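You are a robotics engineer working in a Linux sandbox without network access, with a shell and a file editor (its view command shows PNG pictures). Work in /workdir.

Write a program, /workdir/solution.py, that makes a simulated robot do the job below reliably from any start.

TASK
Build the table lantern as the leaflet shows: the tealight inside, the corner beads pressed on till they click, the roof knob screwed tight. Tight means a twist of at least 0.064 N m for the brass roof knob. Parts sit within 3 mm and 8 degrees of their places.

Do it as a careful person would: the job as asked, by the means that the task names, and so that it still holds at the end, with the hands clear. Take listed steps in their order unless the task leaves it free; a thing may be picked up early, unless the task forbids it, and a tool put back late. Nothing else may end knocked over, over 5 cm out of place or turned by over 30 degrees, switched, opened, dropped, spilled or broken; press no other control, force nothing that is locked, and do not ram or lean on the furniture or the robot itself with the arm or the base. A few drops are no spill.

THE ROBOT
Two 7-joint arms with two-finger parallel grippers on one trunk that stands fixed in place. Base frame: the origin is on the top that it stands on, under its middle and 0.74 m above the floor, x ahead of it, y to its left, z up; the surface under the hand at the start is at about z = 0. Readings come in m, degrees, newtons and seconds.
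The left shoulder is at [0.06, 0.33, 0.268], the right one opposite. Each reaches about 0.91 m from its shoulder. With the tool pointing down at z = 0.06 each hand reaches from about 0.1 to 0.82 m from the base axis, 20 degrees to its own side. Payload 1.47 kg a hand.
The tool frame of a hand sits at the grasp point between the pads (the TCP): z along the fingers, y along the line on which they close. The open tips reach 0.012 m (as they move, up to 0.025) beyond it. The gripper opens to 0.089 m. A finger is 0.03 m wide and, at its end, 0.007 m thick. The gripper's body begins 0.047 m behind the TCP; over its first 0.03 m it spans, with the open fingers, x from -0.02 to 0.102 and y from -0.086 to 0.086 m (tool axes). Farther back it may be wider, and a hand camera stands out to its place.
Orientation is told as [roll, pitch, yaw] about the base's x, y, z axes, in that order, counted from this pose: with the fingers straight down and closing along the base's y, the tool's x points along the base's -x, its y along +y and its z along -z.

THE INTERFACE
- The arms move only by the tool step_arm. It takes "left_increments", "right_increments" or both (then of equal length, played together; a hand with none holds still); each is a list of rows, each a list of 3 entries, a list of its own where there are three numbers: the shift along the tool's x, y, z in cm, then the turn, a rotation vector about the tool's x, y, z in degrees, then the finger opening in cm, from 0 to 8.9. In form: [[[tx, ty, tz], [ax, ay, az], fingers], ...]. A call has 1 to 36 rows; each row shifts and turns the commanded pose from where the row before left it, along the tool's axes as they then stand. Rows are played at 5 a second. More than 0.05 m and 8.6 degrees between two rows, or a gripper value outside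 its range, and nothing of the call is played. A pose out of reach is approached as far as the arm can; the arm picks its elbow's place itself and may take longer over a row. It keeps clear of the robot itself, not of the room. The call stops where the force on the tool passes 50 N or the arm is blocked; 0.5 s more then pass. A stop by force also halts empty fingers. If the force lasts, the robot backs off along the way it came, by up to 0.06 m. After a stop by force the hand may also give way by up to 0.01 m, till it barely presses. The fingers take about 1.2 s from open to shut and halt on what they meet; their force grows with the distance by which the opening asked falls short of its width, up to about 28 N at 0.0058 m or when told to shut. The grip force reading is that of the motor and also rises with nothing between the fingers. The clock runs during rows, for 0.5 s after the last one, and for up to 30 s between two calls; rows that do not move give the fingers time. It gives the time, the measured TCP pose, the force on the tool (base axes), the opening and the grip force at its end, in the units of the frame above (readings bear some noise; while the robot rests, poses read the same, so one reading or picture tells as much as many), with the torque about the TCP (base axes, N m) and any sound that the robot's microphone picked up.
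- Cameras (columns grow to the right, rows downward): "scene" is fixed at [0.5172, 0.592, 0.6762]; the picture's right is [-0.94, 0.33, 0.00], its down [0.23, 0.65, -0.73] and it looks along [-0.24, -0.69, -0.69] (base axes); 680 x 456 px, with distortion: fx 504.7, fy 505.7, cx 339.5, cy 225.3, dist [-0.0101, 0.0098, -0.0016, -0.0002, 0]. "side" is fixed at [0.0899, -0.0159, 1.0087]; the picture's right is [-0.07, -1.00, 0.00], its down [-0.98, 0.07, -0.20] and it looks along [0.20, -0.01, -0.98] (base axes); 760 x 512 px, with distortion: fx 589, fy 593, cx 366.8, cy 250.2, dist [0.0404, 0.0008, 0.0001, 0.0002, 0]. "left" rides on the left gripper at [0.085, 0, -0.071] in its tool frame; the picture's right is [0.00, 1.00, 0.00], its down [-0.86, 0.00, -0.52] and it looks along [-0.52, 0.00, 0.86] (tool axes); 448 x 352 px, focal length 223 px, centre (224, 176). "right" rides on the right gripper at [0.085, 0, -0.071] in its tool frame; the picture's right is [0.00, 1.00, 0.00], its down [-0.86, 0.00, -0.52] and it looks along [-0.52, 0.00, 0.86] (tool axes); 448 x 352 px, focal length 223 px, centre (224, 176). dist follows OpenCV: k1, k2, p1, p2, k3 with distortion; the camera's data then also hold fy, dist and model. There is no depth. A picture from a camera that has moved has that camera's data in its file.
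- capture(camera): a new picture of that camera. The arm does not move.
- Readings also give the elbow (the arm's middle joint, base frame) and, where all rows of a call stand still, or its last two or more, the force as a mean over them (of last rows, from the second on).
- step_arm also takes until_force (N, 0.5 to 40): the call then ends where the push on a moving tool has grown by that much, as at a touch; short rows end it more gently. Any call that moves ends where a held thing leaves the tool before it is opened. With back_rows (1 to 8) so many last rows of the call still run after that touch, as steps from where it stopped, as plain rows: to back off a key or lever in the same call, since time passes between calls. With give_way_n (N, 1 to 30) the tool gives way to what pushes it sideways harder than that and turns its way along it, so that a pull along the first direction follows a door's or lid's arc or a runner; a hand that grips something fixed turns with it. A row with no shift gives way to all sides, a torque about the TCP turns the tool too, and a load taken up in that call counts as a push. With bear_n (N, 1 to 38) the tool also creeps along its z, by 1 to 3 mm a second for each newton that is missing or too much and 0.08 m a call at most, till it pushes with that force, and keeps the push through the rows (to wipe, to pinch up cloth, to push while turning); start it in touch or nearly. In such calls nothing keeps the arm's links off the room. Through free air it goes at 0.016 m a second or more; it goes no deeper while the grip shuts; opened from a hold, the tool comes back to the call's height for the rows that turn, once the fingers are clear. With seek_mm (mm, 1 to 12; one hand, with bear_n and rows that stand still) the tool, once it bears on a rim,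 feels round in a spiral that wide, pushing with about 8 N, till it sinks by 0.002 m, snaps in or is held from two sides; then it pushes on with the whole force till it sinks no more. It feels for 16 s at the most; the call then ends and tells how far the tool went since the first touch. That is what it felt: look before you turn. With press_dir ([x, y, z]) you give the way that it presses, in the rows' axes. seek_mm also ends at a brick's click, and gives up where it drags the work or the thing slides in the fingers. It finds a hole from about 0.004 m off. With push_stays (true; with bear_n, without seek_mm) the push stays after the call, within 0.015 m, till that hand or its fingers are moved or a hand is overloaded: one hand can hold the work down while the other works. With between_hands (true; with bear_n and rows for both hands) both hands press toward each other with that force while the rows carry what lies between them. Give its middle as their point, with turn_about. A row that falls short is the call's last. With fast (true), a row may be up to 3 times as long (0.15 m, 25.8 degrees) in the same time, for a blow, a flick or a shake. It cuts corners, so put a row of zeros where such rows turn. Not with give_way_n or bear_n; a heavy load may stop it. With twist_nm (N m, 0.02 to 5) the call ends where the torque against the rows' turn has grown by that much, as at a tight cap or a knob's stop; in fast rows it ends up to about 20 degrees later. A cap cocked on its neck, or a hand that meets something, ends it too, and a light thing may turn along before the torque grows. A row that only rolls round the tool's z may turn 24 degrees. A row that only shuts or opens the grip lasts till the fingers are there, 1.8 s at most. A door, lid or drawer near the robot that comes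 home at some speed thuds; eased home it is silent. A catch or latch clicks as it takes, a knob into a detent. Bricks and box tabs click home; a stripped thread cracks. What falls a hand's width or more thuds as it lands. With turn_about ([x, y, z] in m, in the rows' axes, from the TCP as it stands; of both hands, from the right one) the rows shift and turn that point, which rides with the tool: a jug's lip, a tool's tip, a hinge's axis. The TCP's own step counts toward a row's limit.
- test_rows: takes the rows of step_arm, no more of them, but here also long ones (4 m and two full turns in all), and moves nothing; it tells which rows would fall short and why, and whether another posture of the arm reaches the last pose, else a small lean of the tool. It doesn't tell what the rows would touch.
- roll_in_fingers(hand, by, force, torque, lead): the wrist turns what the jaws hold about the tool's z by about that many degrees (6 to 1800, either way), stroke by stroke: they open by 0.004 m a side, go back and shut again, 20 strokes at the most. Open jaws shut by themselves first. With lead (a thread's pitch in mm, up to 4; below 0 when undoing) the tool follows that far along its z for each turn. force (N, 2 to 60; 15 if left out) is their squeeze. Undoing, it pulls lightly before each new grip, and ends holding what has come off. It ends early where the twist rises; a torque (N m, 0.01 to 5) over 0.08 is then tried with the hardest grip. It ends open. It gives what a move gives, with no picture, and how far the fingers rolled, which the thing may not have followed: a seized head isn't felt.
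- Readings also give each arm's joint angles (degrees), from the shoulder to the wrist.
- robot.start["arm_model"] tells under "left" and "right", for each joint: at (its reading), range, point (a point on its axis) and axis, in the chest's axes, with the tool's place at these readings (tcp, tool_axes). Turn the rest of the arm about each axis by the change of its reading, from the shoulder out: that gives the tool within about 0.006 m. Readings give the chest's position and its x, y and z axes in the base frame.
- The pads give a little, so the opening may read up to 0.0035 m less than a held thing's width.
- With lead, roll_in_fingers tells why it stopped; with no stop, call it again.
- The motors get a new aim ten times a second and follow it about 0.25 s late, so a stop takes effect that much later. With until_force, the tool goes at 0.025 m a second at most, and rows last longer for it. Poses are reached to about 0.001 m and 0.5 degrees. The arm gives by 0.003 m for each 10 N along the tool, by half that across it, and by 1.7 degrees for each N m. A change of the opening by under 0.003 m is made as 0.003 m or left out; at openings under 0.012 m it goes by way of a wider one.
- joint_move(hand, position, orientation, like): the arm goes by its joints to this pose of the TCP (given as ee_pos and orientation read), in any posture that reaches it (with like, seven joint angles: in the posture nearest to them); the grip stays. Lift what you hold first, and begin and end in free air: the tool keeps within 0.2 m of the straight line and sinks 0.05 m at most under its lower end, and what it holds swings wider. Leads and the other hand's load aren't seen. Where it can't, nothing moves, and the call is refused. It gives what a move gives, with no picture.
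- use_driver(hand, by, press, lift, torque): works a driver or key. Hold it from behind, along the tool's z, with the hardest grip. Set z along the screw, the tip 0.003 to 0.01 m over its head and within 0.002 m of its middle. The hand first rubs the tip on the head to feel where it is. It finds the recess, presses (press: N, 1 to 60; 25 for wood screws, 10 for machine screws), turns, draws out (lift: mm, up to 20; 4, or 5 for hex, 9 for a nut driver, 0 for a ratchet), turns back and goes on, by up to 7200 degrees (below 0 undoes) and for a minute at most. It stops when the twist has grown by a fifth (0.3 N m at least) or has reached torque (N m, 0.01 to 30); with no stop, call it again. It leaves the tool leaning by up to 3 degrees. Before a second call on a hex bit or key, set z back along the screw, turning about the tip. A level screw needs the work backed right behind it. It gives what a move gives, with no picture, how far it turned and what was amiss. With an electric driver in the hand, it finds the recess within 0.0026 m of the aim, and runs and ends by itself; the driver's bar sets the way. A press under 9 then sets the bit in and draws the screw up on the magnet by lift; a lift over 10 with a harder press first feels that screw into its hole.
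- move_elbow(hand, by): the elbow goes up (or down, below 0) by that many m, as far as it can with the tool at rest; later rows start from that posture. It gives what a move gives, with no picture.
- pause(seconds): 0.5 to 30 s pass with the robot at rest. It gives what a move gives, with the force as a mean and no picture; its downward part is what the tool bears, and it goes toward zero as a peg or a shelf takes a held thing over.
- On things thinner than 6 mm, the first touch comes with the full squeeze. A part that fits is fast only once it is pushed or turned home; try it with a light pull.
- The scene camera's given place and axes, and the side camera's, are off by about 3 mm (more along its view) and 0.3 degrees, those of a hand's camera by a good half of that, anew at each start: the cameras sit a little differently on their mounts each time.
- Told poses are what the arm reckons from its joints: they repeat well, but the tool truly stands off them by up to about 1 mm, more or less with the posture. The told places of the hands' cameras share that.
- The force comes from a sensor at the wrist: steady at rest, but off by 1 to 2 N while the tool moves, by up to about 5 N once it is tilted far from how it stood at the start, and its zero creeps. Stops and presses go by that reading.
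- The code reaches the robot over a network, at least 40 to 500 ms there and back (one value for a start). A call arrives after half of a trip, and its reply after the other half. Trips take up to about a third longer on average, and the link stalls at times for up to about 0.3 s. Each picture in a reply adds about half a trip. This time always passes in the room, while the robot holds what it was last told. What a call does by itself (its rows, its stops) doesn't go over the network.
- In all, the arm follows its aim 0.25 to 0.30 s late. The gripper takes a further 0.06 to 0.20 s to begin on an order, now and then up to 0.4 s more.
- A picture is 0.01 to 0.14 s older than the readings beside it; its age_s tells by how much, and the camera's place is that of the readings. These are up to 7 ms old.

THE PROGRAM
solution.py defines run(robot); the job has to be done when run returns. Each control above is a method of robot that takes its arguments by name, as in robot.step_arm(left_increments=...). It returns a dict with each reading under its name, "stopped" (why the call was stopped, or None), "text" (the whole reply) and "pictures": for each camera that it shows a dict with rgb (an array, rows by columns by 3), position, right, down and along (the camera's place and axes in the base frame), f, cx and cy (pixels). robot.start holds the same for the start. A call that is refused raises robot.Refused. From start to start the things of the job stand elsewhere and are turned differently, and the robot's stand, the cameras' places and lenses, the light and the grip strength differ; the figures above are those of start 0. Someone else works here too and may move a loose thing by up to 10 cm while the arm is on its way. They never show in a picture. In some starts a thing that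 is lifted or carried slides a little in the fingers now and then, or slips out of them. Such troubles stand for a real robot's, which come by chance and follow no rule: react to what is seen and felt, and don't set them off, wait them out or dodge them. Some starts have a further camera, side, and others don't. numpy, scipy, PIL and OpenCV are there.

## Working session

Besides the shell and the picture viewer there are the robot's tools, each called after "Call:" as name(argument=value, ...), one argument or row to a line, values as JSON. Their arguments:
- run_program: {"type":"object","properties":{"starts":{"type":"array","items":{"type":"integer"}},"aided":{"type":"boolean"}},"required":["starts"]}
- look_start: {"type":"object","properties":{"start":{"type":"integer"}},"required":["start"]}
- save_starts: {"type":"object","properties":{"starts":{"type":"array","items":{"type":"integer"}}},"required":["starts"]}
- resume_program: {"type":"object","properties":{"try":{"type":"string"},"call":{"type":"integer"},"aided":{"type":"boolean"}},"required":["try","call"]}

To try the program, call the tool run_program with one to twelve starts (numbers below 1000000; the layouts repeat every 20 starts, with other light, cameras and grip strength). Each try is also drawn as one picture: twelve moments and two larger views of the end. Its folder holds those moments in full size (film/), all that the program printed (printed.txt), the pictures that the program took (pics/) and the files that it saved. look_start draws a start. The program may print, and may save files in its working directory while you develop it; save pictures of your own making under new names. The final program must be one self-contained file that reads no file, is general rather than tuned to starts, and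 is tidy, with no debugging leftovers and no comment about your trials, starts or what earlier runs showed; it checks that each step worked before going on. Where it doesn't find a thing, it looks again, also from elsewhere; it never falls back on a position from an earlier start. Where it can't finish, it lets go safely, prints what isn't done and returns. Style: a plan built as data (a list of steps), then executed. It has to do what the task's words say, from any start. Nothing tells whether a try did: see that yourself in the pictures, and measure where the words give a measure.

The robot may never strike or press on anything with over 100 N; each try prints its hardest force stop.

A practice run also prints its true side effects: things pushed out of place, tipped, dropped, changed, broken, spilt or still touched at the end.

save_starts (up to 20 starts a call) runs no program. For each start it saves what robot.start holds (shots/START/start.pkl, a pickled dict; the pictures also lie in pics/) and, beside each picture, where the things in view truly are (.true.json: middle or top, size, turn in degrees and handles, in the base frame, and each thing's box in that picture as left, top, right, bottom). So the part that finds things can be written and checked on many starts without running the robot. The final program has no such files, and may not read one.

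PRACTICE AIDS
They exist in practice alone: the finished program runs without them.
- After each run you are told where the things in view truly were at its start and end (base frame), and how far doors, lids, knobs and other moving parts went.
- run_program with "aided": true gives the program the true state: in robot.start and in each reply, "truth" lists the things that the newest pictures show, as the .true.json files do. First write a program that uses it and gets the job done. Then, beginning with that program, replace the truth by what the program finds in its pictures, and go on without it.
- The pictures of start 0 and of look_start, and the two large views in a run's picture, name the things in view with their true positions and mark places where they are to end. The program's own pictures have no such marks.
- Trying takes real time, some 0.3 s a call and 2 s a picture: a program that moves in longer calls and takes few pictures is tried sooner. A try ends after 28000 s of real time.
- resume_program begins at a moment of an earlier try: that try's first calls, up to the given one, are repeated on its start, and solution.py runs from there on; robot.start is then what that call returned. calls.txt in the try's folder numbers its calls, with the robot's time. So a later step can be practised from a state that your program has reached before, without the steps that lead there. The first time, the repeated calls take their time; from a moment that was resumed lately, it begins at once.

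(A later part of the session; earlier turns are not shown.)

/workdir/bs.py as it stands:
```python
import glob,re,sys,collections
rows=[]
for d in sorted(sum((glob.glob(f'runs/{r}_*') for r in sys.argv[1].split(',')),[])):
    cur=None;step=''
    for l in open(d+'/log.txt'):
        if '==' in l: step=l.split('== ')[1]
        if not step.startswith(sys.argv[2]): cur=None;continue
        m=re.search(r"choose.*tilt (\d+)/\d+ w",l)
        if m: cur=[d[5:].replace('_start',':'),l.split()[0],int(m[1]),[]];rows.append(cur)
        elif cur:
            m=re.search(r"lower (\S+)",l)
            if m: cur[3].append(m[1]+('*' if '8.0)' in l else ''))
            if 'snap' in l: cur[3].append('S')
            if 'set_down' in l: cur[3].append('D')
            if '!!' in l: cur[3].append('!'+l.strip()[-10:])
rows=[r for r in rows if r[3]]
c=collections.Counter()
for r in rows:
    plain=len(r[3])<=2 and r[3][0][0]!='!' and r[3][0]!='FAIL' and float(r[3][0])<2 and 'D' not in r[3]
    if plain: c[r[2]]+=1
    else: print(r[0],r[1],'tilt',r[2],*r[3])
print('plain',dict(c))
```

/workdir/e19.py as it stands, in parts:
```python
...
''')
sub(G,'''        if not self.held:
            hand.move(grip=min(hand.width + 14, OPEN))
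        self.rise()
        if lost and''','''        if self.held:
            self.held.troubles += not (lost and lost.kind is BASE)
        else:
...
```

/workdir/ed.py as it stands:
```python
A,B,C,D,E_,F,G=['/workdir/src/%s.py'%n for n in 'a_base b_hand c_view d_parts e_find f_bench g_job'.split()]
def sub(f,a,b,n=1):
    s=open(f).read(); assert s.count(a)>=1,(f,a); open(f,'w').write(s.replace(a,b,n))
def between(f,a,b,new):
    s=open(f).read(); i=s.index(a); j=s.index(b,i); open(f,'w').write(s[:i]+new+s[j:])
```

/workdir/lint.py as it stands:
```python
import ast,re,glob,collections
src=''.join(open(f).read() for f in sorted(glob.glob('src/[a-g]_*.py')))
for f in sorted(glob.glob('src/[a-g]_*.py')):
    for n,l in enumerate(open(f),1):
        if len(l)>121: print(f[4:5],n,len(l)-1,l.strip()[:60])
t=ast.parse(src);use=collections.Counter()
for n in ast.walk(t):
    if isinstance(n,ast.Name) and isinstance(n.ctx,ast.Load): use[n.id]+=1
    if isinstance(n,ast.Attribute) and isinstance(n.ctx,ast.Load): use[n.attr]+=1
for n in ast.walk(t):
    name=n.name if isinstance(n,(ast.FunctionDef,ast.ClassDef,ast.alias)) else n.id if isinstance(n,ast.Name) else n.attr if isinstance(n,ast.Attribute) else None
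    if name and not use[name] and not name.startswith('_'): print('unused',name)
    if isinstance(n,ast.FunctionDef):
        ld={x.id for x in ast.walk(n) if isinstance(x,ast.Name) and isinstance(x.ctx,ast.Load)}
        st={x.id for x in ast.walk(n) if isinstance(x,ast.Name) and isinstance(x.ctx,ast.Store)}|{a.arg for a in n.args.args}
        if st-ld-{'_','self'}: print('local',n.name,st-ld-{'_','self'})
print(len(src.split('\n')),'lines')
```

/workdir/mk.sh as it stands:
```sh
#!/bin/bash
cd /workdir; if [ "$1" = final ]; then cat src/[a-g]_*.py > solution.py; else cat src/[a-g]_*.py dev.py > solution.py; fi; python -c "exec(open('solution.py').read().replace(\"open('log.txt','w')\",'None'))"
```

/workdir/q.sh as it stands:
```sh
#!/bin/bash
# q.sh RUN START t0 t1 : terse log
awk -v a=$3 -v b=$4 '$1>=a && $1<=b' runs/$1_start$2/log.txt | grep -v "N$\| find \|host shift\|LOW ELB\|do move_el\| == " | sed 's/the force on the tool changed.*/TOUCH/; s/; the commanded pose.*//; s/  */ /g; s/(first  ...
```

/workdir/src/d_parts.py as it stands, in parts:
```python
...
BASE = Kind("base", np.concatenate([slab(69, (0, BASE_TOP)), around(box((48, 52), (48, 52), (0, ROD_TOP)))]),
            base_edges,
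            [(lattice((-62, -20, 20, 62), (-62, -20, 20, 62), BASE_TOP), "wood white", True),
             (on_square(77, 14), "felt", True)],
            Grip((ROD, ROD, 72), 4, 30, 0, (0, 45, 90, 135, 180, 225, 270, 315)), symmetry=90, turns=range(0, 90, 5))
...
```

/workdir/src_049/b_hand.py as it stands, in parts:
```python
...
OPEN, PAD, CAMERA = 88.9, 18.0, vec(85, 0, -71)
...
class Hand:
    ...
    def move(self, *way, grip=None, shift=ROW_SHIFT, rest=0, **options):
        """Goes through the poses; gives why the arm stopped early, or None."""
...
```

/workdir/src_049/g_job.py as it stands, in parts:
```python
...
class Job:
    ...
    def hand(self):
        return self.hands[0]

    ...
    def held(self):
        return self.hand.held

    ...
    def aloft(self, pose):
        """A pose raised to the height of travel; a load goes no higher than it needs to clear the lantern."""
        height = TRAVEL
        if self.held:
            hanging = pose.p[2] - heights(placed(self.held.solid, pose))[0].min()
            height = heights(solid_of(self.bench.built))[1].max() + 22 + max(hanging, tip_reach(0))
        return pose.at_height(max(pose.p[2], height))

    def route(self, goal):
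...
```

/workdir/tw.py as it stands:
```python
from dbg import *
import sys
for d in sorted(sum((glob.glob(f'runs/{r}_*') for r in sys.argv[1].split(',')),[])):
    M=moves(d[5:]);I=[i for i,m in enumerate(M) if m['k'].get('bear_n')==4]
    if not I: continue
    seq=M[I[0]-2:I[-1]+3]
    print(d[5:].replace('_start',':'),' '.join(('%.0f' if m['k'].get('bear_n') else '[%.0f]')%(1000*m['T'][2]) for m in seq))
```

```bash
cd /workdir && python - <<'E'
from ed import *
sub(G,"""        if self.held:
            self.held.troubles += not (lost and lost.kind is BASE)
        else:
            hand.move(grip=min(hand.width + 14, OPEN))
""","""        if not self.held:
            hand.move(grip=min(hand.width + 14, OPEN))
        elif not lost or lost.kind is not BASE:
            self.held.troubles += 1
""")
E
./mk.sh && python lint.py
```

```text
local frame_edges {'eye'}
unused run
unused numpy
local take_stock {'step'}
local calibrate {'step'}
local stand_back {'step'}
1963 lines
```

Call:
run_program(
  starts=[160,162,163,164,165,166,167,168,169,170,171,172],
)

```text
start 160: the program ran to its end; ended at 1091 s after 501 calls; force stops 0; side effects: none; picture: runs/050_start160/film.png
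truly, at the start (base frame, m): lantern base middle [0.319, 0.032, 0.066], turned -86.0 degrees; brass tealight dish middle [0.204, -0.095, 0.007], turned -164.0 degrees; tealight middle [0.352, -0.096, 0.009], turned 9.0 degrees; grooved post middle [0.478, 0.272, 0.062], turned 95.0 degrees; grooved post middle [0.483, 0.219, 0.062], turned -175.0 degrees; grooved post middle [0.487, 0.165, 0.062], turned 95.0 degrees; grooved post middle [0.492, 0.111, 0.062], turned -175.0 degrees; red window panel middle [0.494, -0.157, 0.052], turned -90.0 degrees; yellow window panel middle [0.414, -0.273, 0.052], turned -90.0 degrees; green window panel middle [0.494, -0.273, 0.052], turned -90.0 degrees; blue window panel middle [0.414, -0.157, 0.052], turned -90.0 degrees; square frame middle [0.31, 0.222, 0.019], turned -84.0 degrees; copper roof middle [0.226, -0.233, 0.029], turned 30.0 degrees; white corner bead middle [0.499, 0.033, 0.008], turned 75.0 degrees; white corner bead middle [0.447, -0.049, 0.008], turned -39.0 degrees; white corner bead middle [0.189, 0.039, 0.008], turned 111.0 degrees
truly, at the end (base frame, m): lantern base middle [0.321, 0.031, 0.066], turned -85.0 degrees; brass tealight dish middle [0.321, 0.031, 0.021], turned -159.0 degrees; tealight middle [0.322, 0.031, 0.026], turned -16.0 degrees; grooved post middle [0.267, 0.076, 0.064], turned -85.0 degrees; grooved post middle [0.366, 0.085, 0.064], turned -176.0 degrees; grooved post middle [0.275, -0.024, 0.064], turned 4.0 degrees; grooved post middle [0.375, -0.015, 0.064], turned 95.0 degrees; red window panel middle [0.271, 0.026, 0.066], turned 95.0 degrees; yellow window panel middle [0.325, -0.02, 0.066], turned -175.0 degrees; green window panel middle [0.37, 0.034, 0.066],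 turned -85.0 degrees; blue window panel middle [0.316, 0.08, 0.066], turned 5.0 degrees; square frame middle [0.321, 0.031, 0.119], turned -86.0 degrees; copper roof middle [0.321, 0.031, 0.145], turned 94.0 degrees; white corner bead middle [0.267, 0.076, 0.131], turned 141.0 degrees; white corner bead middle [0.366, 0.085, 0.131], turned 28.0 degrees; white corner bead middle [0.275, -0.023, 0.131], turned 116.0 degrees
t1091 The lantern is built.

start 162: the program ran to its end; ended at 1268 s after 544 calls; force stops 0; side effects: none; picture: runs/050_start162/film.png
truly, at the start (base frame, m): lantern base middle [0.344, -0.007, 0.066], turned -6.0 degrees; brass tealight dish middle [0.105, -0.195, 0.007], turned 109.0 degrees; tealight middle [0.337, -0.367, 0.009], turned -35.0 degrees; grooved post middle [0.479, 0.246, 0.062], turned 86.0 degrees; grooved post middle [0.475, 0.192, 0.062], turned 176.0 degrees; grooved post middle [0.472, 0.138, 0.062], turned 86.0 degrees; grooved post middle [0.468, 0.084, 0.062], turned 176.0 degrees; red window panel middle [0.494, -0.157, 0.052], turned -90.0 degrees; yellow window panel middle [0.414, -0.273, 0.052], turned -90.0 degrees; green window panel middle [0.494, -0.273, 0.052], turned -90.0 degrees; blue window panel middle [0.414, -0.157, 0.052], turned -90.0 degrees; square frame middle [0.207, 0.2, 0.019], turned -67.0 degrees; copper roof middle [0.629, -0.289, 0.029], turned -92.0 degrees; white corner bead middle [0.569, 0.34, 0.008], turned -61.0 degrees; white corner bead middle [0.481, -0.056, 0.008], turned -101.0 degrees; white corner bead middle [0.242, -0.131, 0.008], turned -113.0 degrees
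truly, at the end (base frame, m): lantern base middle [0.346, -0.008, 0.066], turned -9.0 degrees; tealight middle [0.346, -0.007, 0.026], turned 47.0 degrees; grooved post middle [0.403, 0.034, 0.064], turned 172.0 degrees; grooved post middle [0.304, 0.049, 0.064], turned -98.0 degrees; grooved post middle [0.289, -0.05, 0.064], turned -9.0 degrees; grooved post middle [0.388, -0.065, 0.064], turned 80.0 degrees; red window panel middle [0.297, 0.0, 0.066], turned -99.0 degrees; yellow window panel middle [0.338, -0.057, 0.066], turned -9.0 degrees; green window panel middle [0.396, -0.015, 0.066], turned -99.0 degrees; blue window panel middle [0.354, 0.042, 0.066], turned -9.0 degrees; square frame middle [0.346, -0.008, 0.119], turned -99.0 degrees; copper roof middle [0.346, -0.007, 0.145], turned -99.0 degrees; white corner bead middle [0.304, 0.049, 0.131], turned -104.0 degrees; white corner bead middle [0.289, -0.05, 0.131], turned -110.0 degrees; white corner bead middle [0.403, 0.034, 0.131], turned -62.0 degrees; white corner bead middle [0.388, -0.065, 0.131], turned -76.0 degrees
t1268 The lantern is built.

start 163: the program ran to its end; ended at 1122 s after 553 calls; force stops 0; side effects: none; picture: runs/050_start163/film.png
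truly, at the start (base frame, m): lantern base middle [0.347, -0.103, 0.066], turned -91.0 degrees; brass tealight dish middle [0.21, -0.205, 0.007], turned -144.0 degrees; tealight middle [0.312, -0.246, 0.009], turned 57.0 degrees; grooved post middle [0.481, 0.18, 0.062], turned 84.0 degrees; grooved post middle [0.475, 0.126, 0.062], turned 174.0 degrees; grooved post middle [0.47, 0.072, 0.062], turned 84.0 degrees; grooved post middle [0.464, 0.019, 0.062], turned 174.0 degrees; red window panel middle [0.477, -0.3, 0.052], turned -90.0 degrees; yellow window panel middle [0.396, -0.415, 0.052], turned -90.0 degrees; green window panel middle [0.476, -0.416, 0.052], turned -90.0 degrees; blue window panel middle [0.397, -0.299, 0.052], turned -90.0 degrees; square frame middle [0.237, 0.081, 0.019], turned -63.0 degrees; copper roof middle [0.177, -0.458, 0.029], turned 5.0 degrees; white corner bead middle [0.502, -0.035, 0.008], turned 78.0 degrees; white corner bead middle [0.23, -0.063, 0.008], turned -104.0 degrees; white corner bead middle [0.594, -0.388, 0.008], turned -37.0 degrees
truly, at the end (base frame, m): lantern base middle [0.347, -0.101, 0.066], turned -93.0 degrees; brass tealight dish middle [0.347, -0.101, 0.021], turned -176.0 degrees; tealight middle [0.347, -0.101, 0.026], turned 24.0 degrees; grooved post middle [0.294, -0.148, 0.064], turned -3.0 degrees; grooved post middle [0.399, -0.054, 0.064], turned 177.0 degrees; grooved post middle [0.394, -0.154, 0.064], turned 87.0 degrees; grooved post middle [0.299, -0.048, 0.064], turned -93.0 degrees; red window panel middle [0.296, -0.098, 0.066], turned 87.0 degrees; yellow window panel middle [0.344, -0.151, 0.066], turned -3.0 degrees; green window panel middle [0.397, -0.104, 0.066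], turned -93.0 degrees; blue window panel middle [0.349, -0.051, 0.066], turned 177.0 degrees; square frame middle [0.347, -0.101, 0.119], turned -93.0 degrees; copper roof middle [0.347, -0.101, 0.145], turned 86.0 degrees; white corner bead middle [0.294, -0.148, 0.131], turned 50.0 degrees; white corner bead middle [0.299, -0.048, 0.131], turned -161.0 degrees; white corner bead middle [0.399, -0.054, 0.131], turned 12.0 degrees
t1122 The lantern is built.

start 164: the program ran to its end; ended at 1128 s after 591 calls; force stops 0; side effects: none; picture: runs/050_start164/film.png
truly, at the start (base frame, m): lantern base middle [0.253, -0.306, 0.066], turned 95.0 degrees; brass tealight dish middle [0.446, -0.616, 0.007], turned -101.0 degrees; tealight middle [0.251, -0.502, 0.009], turned -35.0 degrees; grooved post middle [0.469, -0.004, 0.062], turned 92.0 degrees; grooved post middle [0.471, -0.058, 0.062], turned -178.0 degrees; grooved post middle [0.473, -0.112, 0.062], turned 92.0 degrees; grooved post middle [0.475, -0.166, 0.062], turned -178.0 degrees; red window panel middle [0.494, -0.397, 0.052], turned -88.0 degrees; yellow window panel middle [0.418, -0.516, 0.052], turned -88.0 degrees; green window panel middle [0.498, -0.513, 0.052], turned -88.0 degrees; blue window panel middle [0.414, -0.4, 0.052], turned -88.0 degrees; square frame middle [0.294, -0.054, 0.019], turned -103.0 degrees; copper roof middle [0.138, -0.507, 0.029], turned 83.0 degrees; white corner bead middle [0.431, -0.242, 0.008], turned -151.0 degrees; white corner bead middle [0.36, -0.47, 0.008], turned 142.0 degrees; white corner bead middle [0.387, -0.269, 0.008], turned -5.0 degrees
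truly, at the end (base frame, m): lantern base middle [0.272, -0.24, 0.066], turned 90.0 degrees; tealight middle [0.271, -0.241, 0.026], turned -35.0 degrees; grooved post middle [0.322, -0.19, 0.064], turned 179.0 degrees; grooved post middle [0.222, -0.19, 0.064], turned -90.0 degrees; grooved post middle [0.222, -0.29, 0.064], turned 0.0 degrees; grooved post middle [0.322, -0.29, 0.064], turned 90.0 degrees; red window panel middle [0.222, -0.24, 0.066], turned 90.0 degrees; green window panel middle [0.322, -0.24, 0.066], turned -90.0 degrees; blue window panel middle [0.272, -0.19, 0.066], turned 0.0 degrees; square frame middle [0.273, -0.24, 0.119], turned -180.0 degrees; copper roof middle [0.273, -0.24, 0.145], turned 180.0 degrees; white corner bead middle [0.222, -0.29, 0.131], turned 120.0 degrees; white corner bead middle [0.222, -0.19, 0.131], turned -159.0 degrees; white corner bead middle [0.322, -0.29, 0.131], turned -6.0 degrees; white corner bead middle [0.322, -0.19, 0.131], turned -111.0 degrees; brass roof knob middle [0.273, -0.24, 0.176], turned 137.0 degrees
t1128 The lantern is built.

start 165: the program ran to its end; ended at 1071 s after 551 calls; force stops 0; side effects: none; picture: runs/050_start165/film.png
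truly, at the start (base frame, m): lantern base middle [0.359, 0.003, 0.066], turned -77.0 degrees; brass tealight dish middle [0.184, -0.058, 0.007], turned 141.0 degrees; tealight middle [0.481, 0.035, 0.009], turned -103.0 degrees; grooved post middle [0.463, 0.298, 0.062], turned 94.0 degrees; grooved post middle [0.467, 0.245, 0.062], turned -176.0 degrees; grooved post middle [0.471, 0.191, 0.062], turned 94.0 degrees; grooved post middle [0.475, 0.137, 0.062], turned -176.0 degrees; red window panel middle [0.474, -0.182, 0.052], turned -86.0 degrees; yellow window panel middle [0.403, -0.303, 0.052], turned -86.0 degrees; green window panel middle [0.483, -0.298, 0.052], turned -86.0 degrees; blue window panel middle [0.394, -0.188, 0.052], turned -86.0 degrees; square frame middle [0.33, 0.223, 0.019], turned -77.0 degrees; copper roof middle [0.221, -0.333, 0.029], turned -120.0 degrees; white corner bead middle [0.308, 0.34, 0.008], turned 159.0 degrees; white corner bead middle [0.496, -0.032, 0.008], turned -86.0 degrees; white corner bead middle [0.173, 0.186, 0.008], turned -52.0 degrees
truly, at the end (base frame, m): lantern base middle [0.361, 0.002, 0.066], turned -78.0 degrees; brass tealight dish middle [0.361, 0.002, 0.021], turned -178.0 degrees; tealight middle [0.362, 0.002, 0.026], turned -62.0 degrees; grooved post middle [0.301, 0.04, 0.064], turned -78.0 degrees; grooved post middle [0.323, -0.058, 0.064], turned 12.0 degrees; grooved post middle [0.421, -0.036, 0.064], turned 103.0 degrees; grooved post middle [0.399, 0.062, 0.064], turned -168.0 degrees; red window panel middle [0.312, -0.009, 0.066], turned -78.0 degrees; yellow window panel middle [0.372, -0.047, 0.066], turned -168.0 degrees; green window panel middle [0.409, 0.013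, 0.066], turned -77.0 degrees; blue window panel middle [0.35, 0.051, 0.066], turned 13.0 degrees; square frame middle [0.361, 0.002, 0.119], turned -78.0 degrees; copper roof middle [0.361, 0.002, 0.145], turned -78.0 degrees; white corner bead middle [0.301, 0.04, 0.131], turned 158.0 degrees; white corner bead middle [0.421, -0.036, 0.131], turned -145.0 degrees; white corner bead middle [0.323, -0.058, 0.131], turned -39.0 degrees
t1071 The lantern is built.

start 166: the program ran to its end; ended at 1100 s after 563 calls; force stops 0; side effects: none; picture: runs/050_start166/film.png
truly, at the start (base frame, m): lantern base middle [0.347, 0.01, 0.066], turned -90.0 degrees; brass tealight dish middle [0.289, -0.122, 0.007], turned 71.0 degrees; tealight middle [0.499, 0.001, 0.009], turned -69.0 degrees; grooved post middle [0.476, 0.275, 0.062], turned 89.0 degrees; grooved post middle [0.475, 0.221, 0.062], turned 179.0 degrees; grooved post middle [0.475, 0.167, 0.062], turned 89.0 degrees; grooved post middle [0.474, 0.113, 0.062], turned 179.0 degrees; red window panel middle [0.494, -0.157, 0.052], turned -90.0 degrees; yellow window panel middle [0.414, -0.273, 0.052], turned -90.0 degrees; green window panel middle [0.494, -0.273, 0.052], turned -90.0 degrees; blue window panel middle [0.414, -0.157, 0.052], turned -90.0 degrees; square frame middle [0.194, 0.196, 0.019], turned -123.0 degrees; copper roof middle [0.222, -0.327, 0.029], turned -44.0 degrees; white corner bead middle [0.367, -0.119, 0.008], turned 101.0 degrees; white corner bead middle [0.447, -0.061, 0.008], turned 6.0 degrees; white corner bead middle [0.147, -0.053, 0.008], turned -157.0 degrees
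truly, at the end (base frame, m): lantern base middle [0.348, 0.009, 0.066], turned -91.0 degrees; brass tealight dish middle [0.348, 0.009, 0.021], turned 45.0 degrees; tealight middle [0.348, 0.008, 0.026], turned 19.0 degrees; grooved post middle [0.399, 0.058, 0.064], turned 180.0 degrees; grooved post middle [0.298, 0.06, 0.064], turned -91.0 degrees; grooved post middle [0.297, -0.04, 0.064], turned -1.0 degrees; grooved post middle [0.397, -0.042, 0.064], turned 89.0 degrees; red window panel middle [0.298, 0.01, 0.066], turned 89.0 degrees; yellow window panel middle [0.348, -0.041, 0.066], turned 179.0 degrees; green window panel middle [0.398, 0.008, 0.066], turned -91.0 degrees; blue window panel middle [0.348, 0.059, 0.066], turned -1.0 degrees; square frame middle [0.348, 0.01, 0.119], turned 179.0 degrees; copper roof middle [0.348, 0.01, 0.145], turned -2.0 degrees; white corner bead middle [0.297, -0.04, 0.131], turned 126.0 degrees; white corner bead middle [0.397, -0.042, 0.131], turned 34.0 degrees; white corner bead middle [0.399, 0.058, 0.131], turned -156.0 degrees
t1100 The lantern is built.

start 167: the program ran to its end; ended at 1340 s after 642 calls; force stops 0; side effects: none; picture: runs/050_start167/film.png
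truly, at the start (base frame, m): lantern base middle [0.35, 0.041, 0.066], turned -92.0 degrees; brass tealight dish middle [0.322, -0.075, 0.007], turned 163.0 degrees; tealight middle [0.221, -0.043, 0.009], turned -161.0 degrees; grooved post middle [0.445, 0.323, 0.062], turned 95.0 degrees; grooved post middle [0.451, 0.27, 0.062], turned -175.0 degrees; grooved post middle [0.456, 0.216, 0.062], turned 95.0 degrees; grooved post middle [0.461, 0.162, 0.062], turned -175.0 degrees; red window panel middle [0.494, -0.157, 0.052], turned -90.0 degrees; yellow window panel middle [0.414, -0.273, 0.052], turned -90.0 degrees; green window panel middle [0.494, -0.273, 0.052], turned -90.0 degrees; blue window panel middle [0.414, -0.157, 0.052], turned -90.0 degrees; square frame middle [0.319, 0.216, 0.019], turned -86.0 degrees; copper roof middle [0.292, -0.311, 0.029], turned -114.0 degrees; white corner bead middle [0.173, 0.143, 0.008], turned -147.0 degrees; white corner bead middle [0.502, 0.025, 0.008], turned 17.0 degrees; white corner bead middle [0.459, -0.017, 0.008], turned -37.0 degrees
truly, at the end (base frame, m): lantern base middle [0.354, 0.038, 0.066], turned -94.0 degrees; brass tealight dish middle [0.354, 0.037, 0.021], turned 160.0 degrees; tealight middle [0.354, 0.037, 0.026], turned -134.0 degrees; grooved post middle [0.401, -0.016, 0.064], turned 86.0 degrees; grooved post middle [0.409, 0.084, 0.064], turned 176.0 degrees; grooved post middle [0.308, 0.092, 0.064], turned -94.0 degrees; grooved post middle [0.301, -0.008, 0.064], turned -5.0 degrees; red window panel middle [0.304, 0.041, 0.066], turned 86.0 degrees; yellow window panel middle [0.351, -0.012, 0.066], turned 176.0 degrees; green window panel middle [0.404, 0.034, 0.066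], turned -94.0 degrees; blue window panel middle [0.358, 0.087, 0.066], turned -4.0 degrees; square frame middle [0.355, 0.038, 0.119], turned -95.0 degrees; copper roof middle [0.355, 0.038, 0.145], turned -6.0 degrees; white corner bead middle [0.308, 0.091, 0.131], turned -152.0 degrees; white corner bead middle [0.301, -0.008, 0.131], turned 13.0 degrees; white corner bead middle [0.4, -0.016, 0.131], turned -42.0 degrees
t1340 The lantern is built.

start 168: the program ran to its end; ended at 1648 s after 744 calls; force stops 0; side effects: none; picture: runs/050_start168/film.png
truly, at the start (base frame, m): lantern base middle [0.386, -0.193, 0.066], turned 91.0 degrees; brass tealight dish middle [0.219, -0.165, 0.007], turned -31.0 degrees; tealight middle [0.348, -0.441, 0.009], turned -6.0 degrees; grooved post middle [0.474, 0.099, 0.062], turned 88.0 degrees; grooved post middle [0.472, 0.045, 0.062], turned 178.0 degrees; grooved post middle [0.471, -0.009, 0.062], turned 88.0 degrees; grooved post middle [0.469, -0.063, 0.062], turned 178.0 degrees; red window panel middle [0.494, -0.357, 0.052], turned -90.0 degrees; yellow window panel middle [0.414, -0.473, 0.052], turned -90.0 degrees; green window panel middle [0.494, -0.473, 0.052], turned -90.0 degrees; blue window panel middle [0.414, -0.357, 0.052], turned -90.0 degrees; square frame middle [0.261, -0.012, 0.019], turned -89.0 degrees; copper roof middle [0.161, -0.486, 0.029], turned -77.0 degrees; white corner bead middle [0.261, -0.354, 0.008], turned -65.0 degrees; white corner bead middle [0.489, -0.201, 0.008], turned -74.0 degrees; white corner bead middle [0.376, 0.052, 0.008], turned 148.0 degrees
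truly, at the end (base frame, m): lantern base middle [0.353, -0.192, 0.066], turned 91.0 degrees; brass tealight dish middle [0.353, -0.192, 0.021], turned -90.0 degrees; tealight middle [0.353, -0.193, 0.026], turned 56.0 degrees; grooved post middle [0.402, -0.141, 0.064], turned -179.0 degrees; grooved post middle [0.302, -0.142, 0.064], turned -89.0 degrees; grooved post middle [0.303, -0.243, 0.064], turned 0.0 degrees; grooved post middle [0.404, -0.241, 0.064], turned 91.0 degrees; red window panel middle [0.303, -0.192, 0.066], turned -90.0 degrees; yellow window panel middle [0.354, -0.242, 0.066], turned 1.0 degrees; green window panel middle [0.403, -0.192, 0.066], turned -89.0 degrees; blue window panel middle [0.352, -0.142, 0.066], turned 0.0 degrees; square frame middle [0.353, -0.192, 0.119], turned -179.0 degrees; copper roof middle [0.353, -0.192, 0.145], turned -90.0 degrees; white corner bead middle [0.302, -0.143, 0.131], turned -54.0 degrees; white corner bead middle [0.403, -0.241, 0.131], turned -114.0 degrees; white corner bead middle [0.402, -0.141, 0.131], turned 158.0 degrees
t1647 The lantern is built.

start 169: the program ran to its end; ended at 1239 s after 594 calls; force stops 0; side effects: none; picture: runs/050_start169/film.png
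truly, at the start (base frame, m): lantern base middle [0.232, -0.019, 0.066], turned 80.0 degrees; brass tealight dish middle [0.183, -0.314, 0.007], turned -14.0 degrees; tealight middle [0.091, -0.157, 0.009], turned 148.0 degrees; grooved post middle [0.384, 0.232, 0.062], turned 96.0 degrees; grooved post middle [0.39, 0.178, 0.062], turned -174.0 degrees; grooved post middle [0.395, 0.125, 0.062], turned 96.0 degrees; grooved post middle [0.401, 0.071, 0.062], turned -174.0 degrees; red window panel middle [0.45, -0.232, 0.052], turned -91.0 degrees; yellow window panel middle [0.367, -0.346, 0.052], turned -91.0 degrees; green window panel middle [0.447, -0.348, 0.052], turned -91.0 degrees; blue window panel middle [0.37, -0.23, 0.052], turned -91.0 degrees; square frame middle [0.206, 0.178, 0.019], turned -60.0 degrees; copper roof middle [0.247, -0.43, 0.029], turned 56.0 degrees; white corner bead middle [0.247, -0.144, 0.008], turned -67.0 degrees; white corner bead middle [0.551, -0.318, 0.008], turned 173.0 degrees; white corner bead middle [0.28, -0.199, 0.008], turned -102.0 degrees
truly, at the end (base frame, m): lantern base middle [0.234, -0.017, 0.066], turned 82.0 degrees; brass tealight dish middle [0.235, -0.016, 0.021], turned 36.0 degrees; tealight middle [0.235, -0.016, 0.026], turned 110.0 degrees; grooved post middle [0.276, -0.074, 0.064], turned 81.0 degrees; grooved post middle [0.291, 0.026, 0.064], turned 171.0 degrees; grooved post middle [0.177, -0.059, 0.064], turned -9.0 degrees; grooved post middle [0.192, 0.04, 0.064], turned -98.0 degrees; red window panel middle [0.185, -0.01, 0.066], turned -98.0 degrees; yellow window panel middle [0.227, -0.067, 0.066], turned -8.0 degrees; green window panel middle [0.284, -0.024, 0.066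], turned 81.0 degrees; blue window panel middle [0.242, 0.033, 0.066], turned -8.0 degrees; square frame middle [0.234, -0.017, 0.119], turned -99.0 degrees; copper roof middle [0.234, -0.016, 0.145], turned 171.0 degrees; white corner bead middle [0.276, -0.074, 0.131], turned -17.0 degrees; white corner bead middle [0.177, -0.059, 0.131], turned -123.0 degrees; white corner bead middle [0.291, 0.025, 0.131], turned -75.0 degrees
t1239 The lantern is built.

start 170: the program ran to its end; ended at 1037 s after 513 calls; force stops 0; side effects: none; picture: runs/050_start170/film.png
truly, at the start (base frame, m): lantern base middle [0.343, -0.02, 0.066], turned -89.0 degrees; brass tealight dish middle [0.336, -0.163, 0.007], turned -169.0 degrees; tealight middle [0.141, -0.084, 0.009], turned 52.0 degrees; grooved post middle [0.465, 0.299, 0.062], turned 98.0 degrees; grooved post middle [0.472, 0.245, 0.062], turned -172.0 degrees; grooved post middle [0.479, 0.192, 0.062], turned 98.0 degrees; grooved post middle [0.486, 0.138, 0.062], turned -172.0 degrees; red window panel middle [0.487, -0.174, 0.052], turned -89.0 degrees; yellow window panel middle [0.408, -0.291, 0.052], turned -89.0 degrees; green window panel middle [0.488, -0.29, 0.052], turned -89.0 degrees; blue window panel middle [0.407, -0.175, 0.052], turned -89.0 degrees; square frame middle [0.256, 0.218, 0.019], turned -59.0 degrees; copper roof middle [0.201, -0.263, 0.029], turned 168.0 degrees; white corner bead middle [0.469, -0.033, 0.008], turned 52.0 degrees; white corner bead middle [0.232, -0.108, 0.008], turned 0.0 degrees; white corner bead middle [0.55, -0.282, 0.008], turned 72.0 degrees
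truly, at the end (base frame, m): lantern base middle [0.347, -0.018, 0.066], turned -90.0 degrees; brass tealight dish middle [0.348, -0.018, 0.021], turned -76.0 degrees; tealight middle [0.347, -0.018, 0.026], turned 112.0 degrees; grooved post middle [0.297, 0.032, 0.064], turned -90.0 degrees; grooved post middle [0.397, 0.032, 0.064], turned -179.0 degrees; grooved post middle [0.297, -0.069, 0.064], turned -1.0 degrees; grooved post middle [0.398, -0.068, 0.064], turned 90.0 degrees; red window panel middle [0.297, -0.018, 0.066], turned 90.0 degrees; yellow window panel middle [0.348, -0.068, 0.066], turned -179.0 degrees; green window panel middle [0.397, -0.018, 0.066], turned -89.0 degrees; blue window panel middle [0.347, 0.032, 0.066], turned 0.0 degrees; square frame middle [0.347, -0.018, 0.119], turned -90.0 degrees; copper roof middle [0.347, -0.018, 0.145], turned 179.0 degrees; white corner bead middle [0.398, -0.068, 0.131], turned 83.0 degrees; white corner bead middle [0.298, -0.069, 0.131], turned -67.0 degrees; white corner bead middle [0.397, 0.032, 0.131], turned 99.0 degrees
t1037 The lantern is built.

start 171: the program ran to its end; ended at 1193 s after 559 calls; force stops 0; side effects: none; picture: runs/050_start171/film.png
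truly, at the start (base frame, m): lantern base middle [0.233, 0.014, 0.066], turned -99.0 degrees; brass tealight dish middle [0.33, -0.287, 0.007], turned 52.0 degrees; tealight middle [0.406, -0.027, 0.009], turned -29.0 degrees; grooved post middle [0.476, 0.285, 0.062], turned 91.0 degrees; grooved post middle [0.477, 0.231, 0.062], turned -179.0 degrees; grooved post middle [0.478, 0.177, 0.062], turned 91.0 degrees; grooved post middle [0.479, 0.123, 0.062], turned -179.0 degrees; red window panel middle [0.494, -0.157, 0.052], turned -90.0 degrees; yellow window panel middle [0.414, -0.273, 0.052], turned -90.0 degrees; green window panel middle [0.494, -0.273, 0.052], turned -90.0 degrees; blue window panel middle [0.414, -0.157, 0.052], turned -90.0 degrees; square frame middle [0.262, 0.207, 0.019], turned -61.0 degrees; copper roof middle [0.215, -0.226, 0.029], turned 80.0 degrees; white corner bead middle [0.382, 0.238, 0.008], turned -40.0 degrees; white corner bead middle [0.302, -0.163, 0.008], turned 56.0 degrees; white corner bead middle [0.58, -0.262, 0.008], turned -111.0 degrees
truly, at the end (base frame, m): lantern base middle [0.232, 0.013, 0.066], turned -99.0 degrees; brass tealight dish middle [0.232, 0.013, 0.021], turned 72.0 degrees; tealight middle [0.232, 0.013, 0.026], turned -8.0 degrees; grooved post middle [0.289, 0.055, 0.064], turned 171.0 degrees; grooved post middle [0.19, 0.07, 0.064], turned -98.0 degrees; grooved post middle [0.175, -0.029, 0.064], turned -9.0 degrees; grooved post middle [0.274, -0.044, 0.064], turned 80.0 degrees; red window panel middle [0.183, 0.021, 0.066], turned -99.0 degrees; yellow window panel middle [0.224, -0.036, 0.066], turned -9.0 degrees; green window panel middle [0.282, 0.005, 0.066], turned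 -99.0 degrees; blue window panel middle [0.24, 0.063, 0.066], turned -9.0 degrees; square frame middle [0.232, 0.014, 0.119], turned -99.0 degrees; copper roof middle [0.232, 0.014, 0.145], turned 170.0 degrees; white corner bead middle [0.273, -0.044, 0.131], turned -79.0 degrees; white corner bead middle [0.289, 0.055, 0.131], turned 106.0 degrees; white corner bead middle [0.175, -0.029, 0.131], turned -60.0 degrees
t1193 The lantern is built.

start 172: the program ran to its end; ended at 1799 s after 857 calls; force stops 0; side effects: none; picture: runs/050_start172/film.png
truly, at the start (base frame, m): lantern base middle [0.218, 0.018, 0.066], turned -149.0 degrees; brass tealight dish middle [-0.009, -0.184, 0.007], turned 161.0 degrees; tealight middle [0.049, -0.103, 0.009], turned 165.0 degrees; grooved post middle [0.332, 0.318, 0.062], turned 92.0 degrees; grooved post middle [0.334, 0.264, 0.062], turned -178.0 degrees; grooved post middle [0.337, 0.21, 0.062], turned 92.0 degrees; grooved post middle [0.339, 0.156, 0.062], turned -178.0 degrees; red window panel middle [0.396, -0.185, 0.052], turned -88.0 degrees; yellow window panel middle [0.32, -0.304, 0.052], turned -88.0 degrees; green window panel middle [0.4, -0.301, 0.052], turned -88.0 degrees; blue window panel middle [0.316, -0.188, 0.052], turned -88.0 degrees; square frame middle [0.217, 0.21, 0.019], turned -90.0 degrees; copper roof middle [0.223, -0.364, 0.029], turned 178.0 degrees; white corner bead middle [0.125, 0.158, 0.008], turned 134.0 degrees; white corner bead middle [0.391, 0.018, 0.008], turned -75.0 degrees; white corner bead middle [0.387, -0.028, 0.008], turned -124.0 degrees
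truly, at the end (base frame, m): lantern base middle [0.221, 0.021, 0.066], turned -152.0 degrees; brass tealight dish middle [0.221, 0.02, 0.021], turned 43.0 degrees; tealight middle [0.221, 0.02, 0.026], turned 132.0 degrees; grooved post middle [0.289, 0.0, 0.064], turned 118.0 degrees; grooved post middle [0.2, -0.048, 0.064], turned 28.0 degrees; grooved post middle [0.153, 0.041, 0.064], turned -62.0 degrees; grooved post middle [0.241, 0.088, 0.064], turned -152.0 degrees; red window panel middle [0.177, -0.003, 0.066], turned -62.0 degrees; yellow window panel middle [0.244, -0.024, 0.066], turned -152.0 degrees; green window panel middle [0.265, 0.044, 0.066], turned -62.0 degrees; blue window panel middle [0.197, 0.065, 0.066], turned -152.0 degrees; square frame middle [0.221, 0.021, 0.119], turned -152.0 degrees; copper roof middle [0.221, 0.021, 0.145], turned -63.0 degrees; white corner bead middle [0.288, 0.0, 0.131], turned -140.0 degrees; white corner bead middle [0.241, 0.088, 0.131], turned -138.0 degrees; white corner bead middle [0.153, 0.041, 0.131], turned -159.0 degrees
t1798 The lantern is built.
```

```bash
cd /workdir; cp -r src src_050; cat tb.sh; ./tb.sh 050 | cut -c1-220 | head -120; python tw.py 050
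```

```text
#!/bin/bash
# tb.sh RUN : troubles per start
for d in runs/$1_start*; do echo -n "${d#runs/*_start}: "; grep '!!' $d/log.txt | grep -v "built\|Not done" | sed 's/ *\([0-9]*\) !! \([a-z]* [a-z0-9]\)[^:]*: /\1 \2: /; s/stopped in row.*asked.*/TOUCH/; s/the //g; s/is not where it was/gone/; s/has left fingers/SLIP/' | cut -c1-50 | head -${2:-9} | tr '\n' ';'; echo; done
160: 
162: 
163: 774 bead 4: bead gone;
164: 489 red p: red panel is out of reach;842 roof o: roof gone;
165: 
166: 376 post 4: post SLIP;765 bead 3: TOUCH;
167: 138 dish i: dish gone;927 roof o: roof SLIP;
168: 769 bead 1: bead does not go in;1056 bead 4: bead is out of reach;1234 bead 4: bead does not go in;
169: 953 roof o: roof gone;
170: 
171: 
172: 642 red p: red panel SLIP;872 bead 1: bead does not go in;1151 bead 4: bead gone;1261 bead 4: bead SLIP;
050:160 [20] [30] 140 [30] [20]
050:162 [0] [0] 90 100 [0] [0]
050:163 [-30] [-30] 40 90 [-30] [-40]
050:164 [30] [30] 130 [30] [30]
050:165 [-10] [-10] 50 110 [0] [0]
050:166 [-20] [-20] 80 [-20] [-20]
050:167 [-20] [-20] 40 80 [-30] [-30]
050:168 [0] [-10] 60 120 [-20] [-10]
050:169 [-10] [-20] 60 80 110 [0] [-10]
050:170 [10] [0] 90 90 140 [0] [0]
050:171 [10] [10] 90 130 [10] [20]
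050:172 [10] [10] 80 130 [10] [0]
```

```bash
cd /workdir && python bs.py 050 bead; cat qq.sh; ./qq.sh 050 168 640 900 | cut -c1-200 | head -90
```

```text
050:160 640 tilt 0 2.0 S
050:163 644 tilt 20 7.2 7.6 0.1 S
050:163 756 tilt 30 !ere it was
050:165 697 tilt 0 2.8 S
050:166 745 tilt 10 !e tool got
050:166 820 tilt 20 2.1 S
050:167 745 tilt 0 6.5 0.7 S
050:168 684 tilt 0 11.0 11.2 11.5 11.1 11.2 11.3 13.4 ! not go in 0.4 D
050:168 987 tilt 40 5.0 -0.9 !t of reach
050:168 1152 tilt 0 11.0 11.6 11.1 9.5 11.5 11.0 10.3 ! not go in 0.9 D
050:169 719 tilt 0 2.5 S
050:170 675 tilt 20 7.1 7.2 -0.3 S
050:172 792 tilt 0 9.6 9.0 9.9 6.6 7.1 8.9 8.2 ! not go in -0.2 D
050:172 1131 tilt 15 !ere it was
050:172 1226 tilt 0 !he fingers
050:172 1310 tilt 0 1.5 D
plain {0: 27, 10: 6, 20: 6, 15: 1}
#!/bin/bash
# qq.sh RUN START t0 t1 : very terse
./q.sh $1 $2 $3 $4 | grep -v "lantern \[\| part \|seat \[\|held \[" | sed 's/#[0-9]* //g; s/ y\[[^]]*\]//; s/ panel//; s/ off .*//; s/text stops so far[^|]*| //; s/\(\.[0-9]\)[0-9] /\1 /g'
 679 lower -0.9
 684 choose r bead c[374.7 48.7 7.5] lean 0 z[0. 0. 1.]  tilt 0/0 w16)
 722 lower 11.0
 729 lower 11.2
 737 lower 11.5
 744 lower 11.1
 752 lower 11.2
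 760 lower 11.3
 767 lower 13.4
 769 !! the bead does not go in
 773 barred right [260. -419. 24.] yaw 120 tilt 0
 795 lower 0.4
 800 set_down [280. -460. 0. 0. 0. -60.] 
 816 locate 2 bead c[279.1 -457.4 7.1] lean 0 z[0. 0. 1.] s1.0 
 870 locate 4 bead c[280. -458. 7.2] lean 0 z[0. 0. 1.] s1.0 
 870 choose r bead c[280. -458. 7.2] lean 0 z[0. 0. 1.]  tilt 0/0 w16)
```

```bash
cd /workdir && sed -n 160,182p src/d_parts.py; cat dev.py | head -120; cat t61.py; cat pv.py
```

```text
            symmetry=360, rest=12, stances=SPINS, alike=SPINS)
RED, YELLOW = panel("red", (1, -1, 0), (18, 0, 63)), panel("yellow", (0, 1, -1), (0, 0, 72))
GREEN, BLUE = panel("green", (-1.5, 3, -1.5), (0, 0, 73)), panel("blue", (-.5, -.5, 1), (15, 0, 34))
FRAME = Kind("frame", around(box((40, 64), (-40, 64), (0, 9))), frame_edges,
             [(np.vstack([on_square(46, 9, 30), on_square(58, 9)]), "wood white", True),
              (lattice((-25, 0, 25), (-25, 0, 25), 9), "wood white", False), (on_square(72, 9), "wood white", False)],
             Grip((52, 0, 1.5), 24, 44, 13, (90, 270), under=7.5), symmetry=90, rest=14, turns=range(0, 90, 5))
BEAD = Kind("bead", column(8, (0, 15)), lambda eye: ball(eye, vec(0, 0, 7), 8.5, LESS_GREEN),
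            [(on_disc(5, 7), "white wood", True), (on_ring(13, 7), "felt", True)],
            Grip((0, 0, 1.5), 16, 32, 6, inset=4), swing=0, radius=8.5)
ROOF = Kind("roof", np.concatenate([around(box((-47, 47), (-35, 35), (0, 10)), 2), slab(34, (10, 20)),
                                    slab(23, (20, 30)), column(12, (30, 50)), slab(2, (50, 58))]), roof_edges,
            [(np.vstack([on_square(39, 12), on_square(25, 25, 25)]), "copper", True), (on_square(55, 7), "felt", True)],
            Grip((0, 0, 37), 24, 44, 12, (0, 30, 60)), symmetry=90, turns=range(0, 90, 6))
KNOB = Kind("knob", column(9.5, (0, 17.5)), lambda eye: ball(eye, vec(0, 0, 8), 9.6, BRASSY),
            [(on_disc(6, 8), "brass", True), (on_ring(15, 8), "felt", True)],
            Grip((0, 0, 2), 19.5, 36, 6, tilts=(0,), inset=4), swing=0, radius=9.6)

# The posts come in a row on a dark board.
PEGS = lattice((-81, -27, 27, 81), 0, POST.rest)
BOARD = box((-104, 104), (-28.5, 28.5), (0, POST.rest))
RACK = Kind("post rack", BOARD,
            lambda eye: np.concatenate([outline(eye, BOARD, ANY, 6)]


# ======== development logging (not part of the final program)
import pickle,time as _time
np.set_printoptions(precision=2,suppress=True,linewidth=200)
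_log=open('log.txt','w');_st={'t':0,'n':0,'job':None,'step':''};_print=print
def L(*a): _print('%5.0f'%_st['t'],*a,file=_log,flush=True)
def print(*a): L('!!',*a);_print('t%.0f'%_st['t'],str(a[0])[:75]) if str(a[0])[:3] in('Not','The') else 0
def six(p): return np.r_[p.p,turn_of(rz(-p.yaw)@p.R)[:2],wrap(p.yaw)]
def sixt(p): return np.r_[p.p,turn_of(p.R)]
_read=Hand.read
def read(self,r):
    _read(self,r);_st['t']=r.get('t',0)
    x=[l for l in r['text'].split('\n') if not l.startswith(('left','right','chest','t:','stops so far')) and l.strip()]
    x=' | '.join(x).replace("the force on the tool changed by as much as was asked; the commanded pose now lies on the row's line, as far along as the tool got",'TOUCH')
    if x and 'TOUCH' not in x[-8:]: L('   text',x[:330])
    if self.elbow[2]<330: L('   LOW ELBOW',self.side,self.elbow)
Hand.read=read
def look(self):
    r=self.robot.capture(camera=self.side);pic=r['pictures'][self.side];job=_st['job']
    rec=dict(pic,side=self.side,tool=(self.pose.p,self.pose.R),width=self.width,mount=self.mount,tag=_st['step'][:14],truth=r.get('truth'),t=_st['t'],
      held=job.held and (job.held.kind.name,job.held.pose.p,job.held.pose.R),lantern=job.bench.lantern and (job.bench.lantern.p,job.bench.lantern.R),
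      built=[(p.kind.name,p.pose.p,p.pose.R) for p in job.bench.built],loose=[(p.kind.name,p.pose.p,p.pose.R) for p in job.bench.loose])
    with open('views%02d.pkl'%(_st['n']//60),'ab') as f: pickle.dump(rec,f)
    L('  look',_st['n'],self.side[0],self.pose.p.round(),'yaw %.0f tilt %.0f'%(wrap(self.pose.yaw),tilt_of(self.pose)),'q7 %.0f/%.0f'%(self.joints[6],self.wrist(self.pose)),'elb %.0f'%self.elbow[2],'w %.1f'%self.width);_st['n']+=1
    return View(self,pic)
Hand.look=look
_fit=fit;_shares=[]
def fit(*a,**k):
    r=_fit(*a,**k);_shares.append(r[1]);return r
def _wrap(cls,name,after):
    f=getattr(cls,name)
    def g(self,*a,**k):
        _shares.clear();before=after(self,None,None,*a,**k);r='FAIL'
        try: r=f(self,*a,**k);return r
        finally: after(self,before if before is not None else 0,r,*a,**k)
    setattr(cls,name,g)
def sh(): return 'share %.2f (first %.2f)'%(max(_shares),_shares[0]) if _shares else ''
def a_measure(s,b,r,part,view,**k):
    if b is None: return part.pose
    L('    part',part.kind.name,six(b.inverse()@part.pose)[[0,1,5]],sh(),r or '')
def a_lantern(s,b,r,*a,**k):
    if b is None: return s.bench.lantern
    L('    lantern',six(s.bench.lantern),sh(),s.hand.mount if k else '',r or '')
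def a_held(s,b,r,*a,**k):
    if b is None: return s.held.pose
    P=Pose((0,0,18));L('    held',sixt(P.inverse()@s.held.pose@b.inverse()@P),sh(),r or '')
def a_lower(s,b,r,goal,*a,**k):
    if b is None: return 1
    L('    lower',r if r=='FAIL' else round(r,1),'off',(s.hand.pose.p-goal.p)[:2],'F',s.hand.reply[s.hand.side+'_force'],a,'stop' if s.hand.reply['stopped'] else 'free')
def a_find(s,b,r,kind,*a,**k):
    if b is None: return 1
    L('    find',kind.name,r if r=='FAIL' else [six(p.pose)[[0,1,5]].round().tolist() for p in r])
def a_line(s,b,r,step,goal):
    if b is None: return 1
    if r!='FAIL': L('    host shift',(s.bench.lantern@step.seat).inverse().at((r@s.held.pose).p),sh() and _shares[-1])
_wrap(Job,'measure',a_measure);_wrap(Job,'measure_lantern',a_lantern);_wrap(Job,'measure_held',a_held);_wrap(Job,'lower',a_lower);_wrap(Bench,'find',a_find);_wrap(Job,'line_up',a_line)
for _s in PLAN:
    def _a(job,step,f=_s.action):
        _st['job'],_st['step']=job,step.name;L('==',step.name);return f(job,step)
    _s.action=_a
_reaches=Hand.reaches
def reaches(self,way):
    r=_reaches(self,way)
    if not r: L('    barred',self.side,way[-1].p.round(),'yaw %.0f tilt %.0f'%(wrap(way[-1].yaw),tilt_of(way[-1])))
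    return r
Hand.reaches=reaches
def lie(p): return p if p is None or isinstance(p,str) else '%s c%s lean %.0f z%s y%s %s'%(p.kind.name,p.pose.at(p.kind.middle).round(1),p.pose.lean,p.pose.R[:,2],p.pose.R[:,1],'' if p.hole is None else 'hole tilt %.0f az %.0f'%(np.degrees(np.arccos(-p.hole[2])),heading(p.hole)))
def a_locate(s,b,r,kind,views,*a,**k):
    if b is None: return _time.process_time()
    L('    locate',len(views),lie(r),sh(),'cpu %.1f'%(_time.process_time()-b))
def a_choose(s,b,r,step,parts):
    if b is None: return _time.process_time()
    L('    choose',r if r=='FAIL' else (s.hand.side[0],lie(r[0]),'tilt %.0f/%.0f w%.0f'%(tilt_of(r[0].pose@r[2]),tilt_of(r[2]),r[1].width)),'cpu %.1f'%(_time.process_time()-b))
def a_down(s,b,r,spot):
    if b is None: return 1
    L('    set_down',six(spot),r or '')
_wrap(Bench,'locate',a_locate);_wrap(Job,'choose',a_choose);_wrap(Job,'set_down',a_down)
def a_seat(s,b,r):
    if b is None: return 1
    L('    seat',np.array(_shares),r or '')
def a_room(s,b,r,step,parts):
    if b is None: return s.bench.lantern
    L('    room',six(b),'->',six(s.bench.lantern),r or '')
_wrap(Job,'check_seat',a_seat);_wrap(Job,'make_room',a_room)
_do=Hand.do
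def do(self,c,**k):
    r=_do(self,c,**k);L('    do',c,self.pose.p,'w %.1f'%self.width);return r
Hand.do=do
_move=Hand.move
def move(self,*a,**k):
    a0=self.aim;w0=self.width
    r=_move(self,*a,**k)
    with open('moves.pkl','ab') as f: pickle.dump(dict(t=_st['t'],side=self.side,a0=(a0.p,a0.R),goal=a and (a[-1].p,a[-1].R),pose=(self.pose.p,self.pose.R),stopped=r,k=k,F=self.reply[self.side+'_force'],T=self.reply[self.side+'_ft_torque'],w=self.width,G=self.reply[self.side+'_grip_force'],q=self.joints,elb=self.elbow,held=_st['job'].held and _st['job'].held.kind.name),f)
    if k.get('shift')==4: L('    stroke',a0.p[2].round(1),self.pose.p,'STOP' if r else '',self.reply[self.side+'_force'])
    if 'bear_n' in k: L('    bear',k['bear_n'],self.pose.p,'yaw %.1f'%self.pose.yaw,'twist',self.twist,self.reply[self.side+'_force'])
    return r
Hand.move=move
_route=Job.route
def route(self,goal):
    t=_time.process_time();r=_route(self,goal);_st['route']=_st.get('route',0)+_time.process_time()-t;return r
Job.route=route
_run=run
def run(robot):
    t0=_time.time()
    try: _run(robot)
    except Exception as e:
        import traceback;L(traceback.format_exc());_print('CRASH',repr(e)[:200],traceback.extract_tb(e.__traceback__)[-1][1:3]);raise SystemExit(1)
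    finally: L('real %.0f s cpu %.0f route %.0f'%(_time.time()-t0,_time.process_time(),_st.get('route',0)))
from dbg import *
import sys
ims=[];lab=[]
for a in sys.argv[1:]:
    run,ii=a.split(':');R=recs(run.replace('_','_start'))
    for i in eval('['+ii+']'):
        r=R[i];v=rview(r);b,h=rbench(r);p=v.tool@h.pose
        c=v.pixels(p.at((0,0,7))).astype(int)
        im=overlay(v,h.kind.edges_anywhere,p,4,crop=None)
        ims.append(im[(c[1]-60)*4:(c[1]+35)*4,(c[0]-45)*4:(c[0]+45)*4].copy());lab.append(f'{run}:{i}')
mont(ims,'v/a.png',4,1,lab)
# pv.py RUN start:i,j start:k ... [cols scale]
from dbg import *
import sys
ims=[];lab=[];cols,scale=3,1
for a in sys.argv[2:]:
    if ':' in a:
        s,ii=a.split(':');R=recs(f'{sys.argv[1]}_start{s}')
        for i in eval('['+ii+']'): ims.append(R[i]['rgb'][:,:,::-1].copy());lab.append(f'{s}:{i}')
    else: cols,scale=eval(a)
mont(ims,'v/a.png',cols,scale,lab)
```

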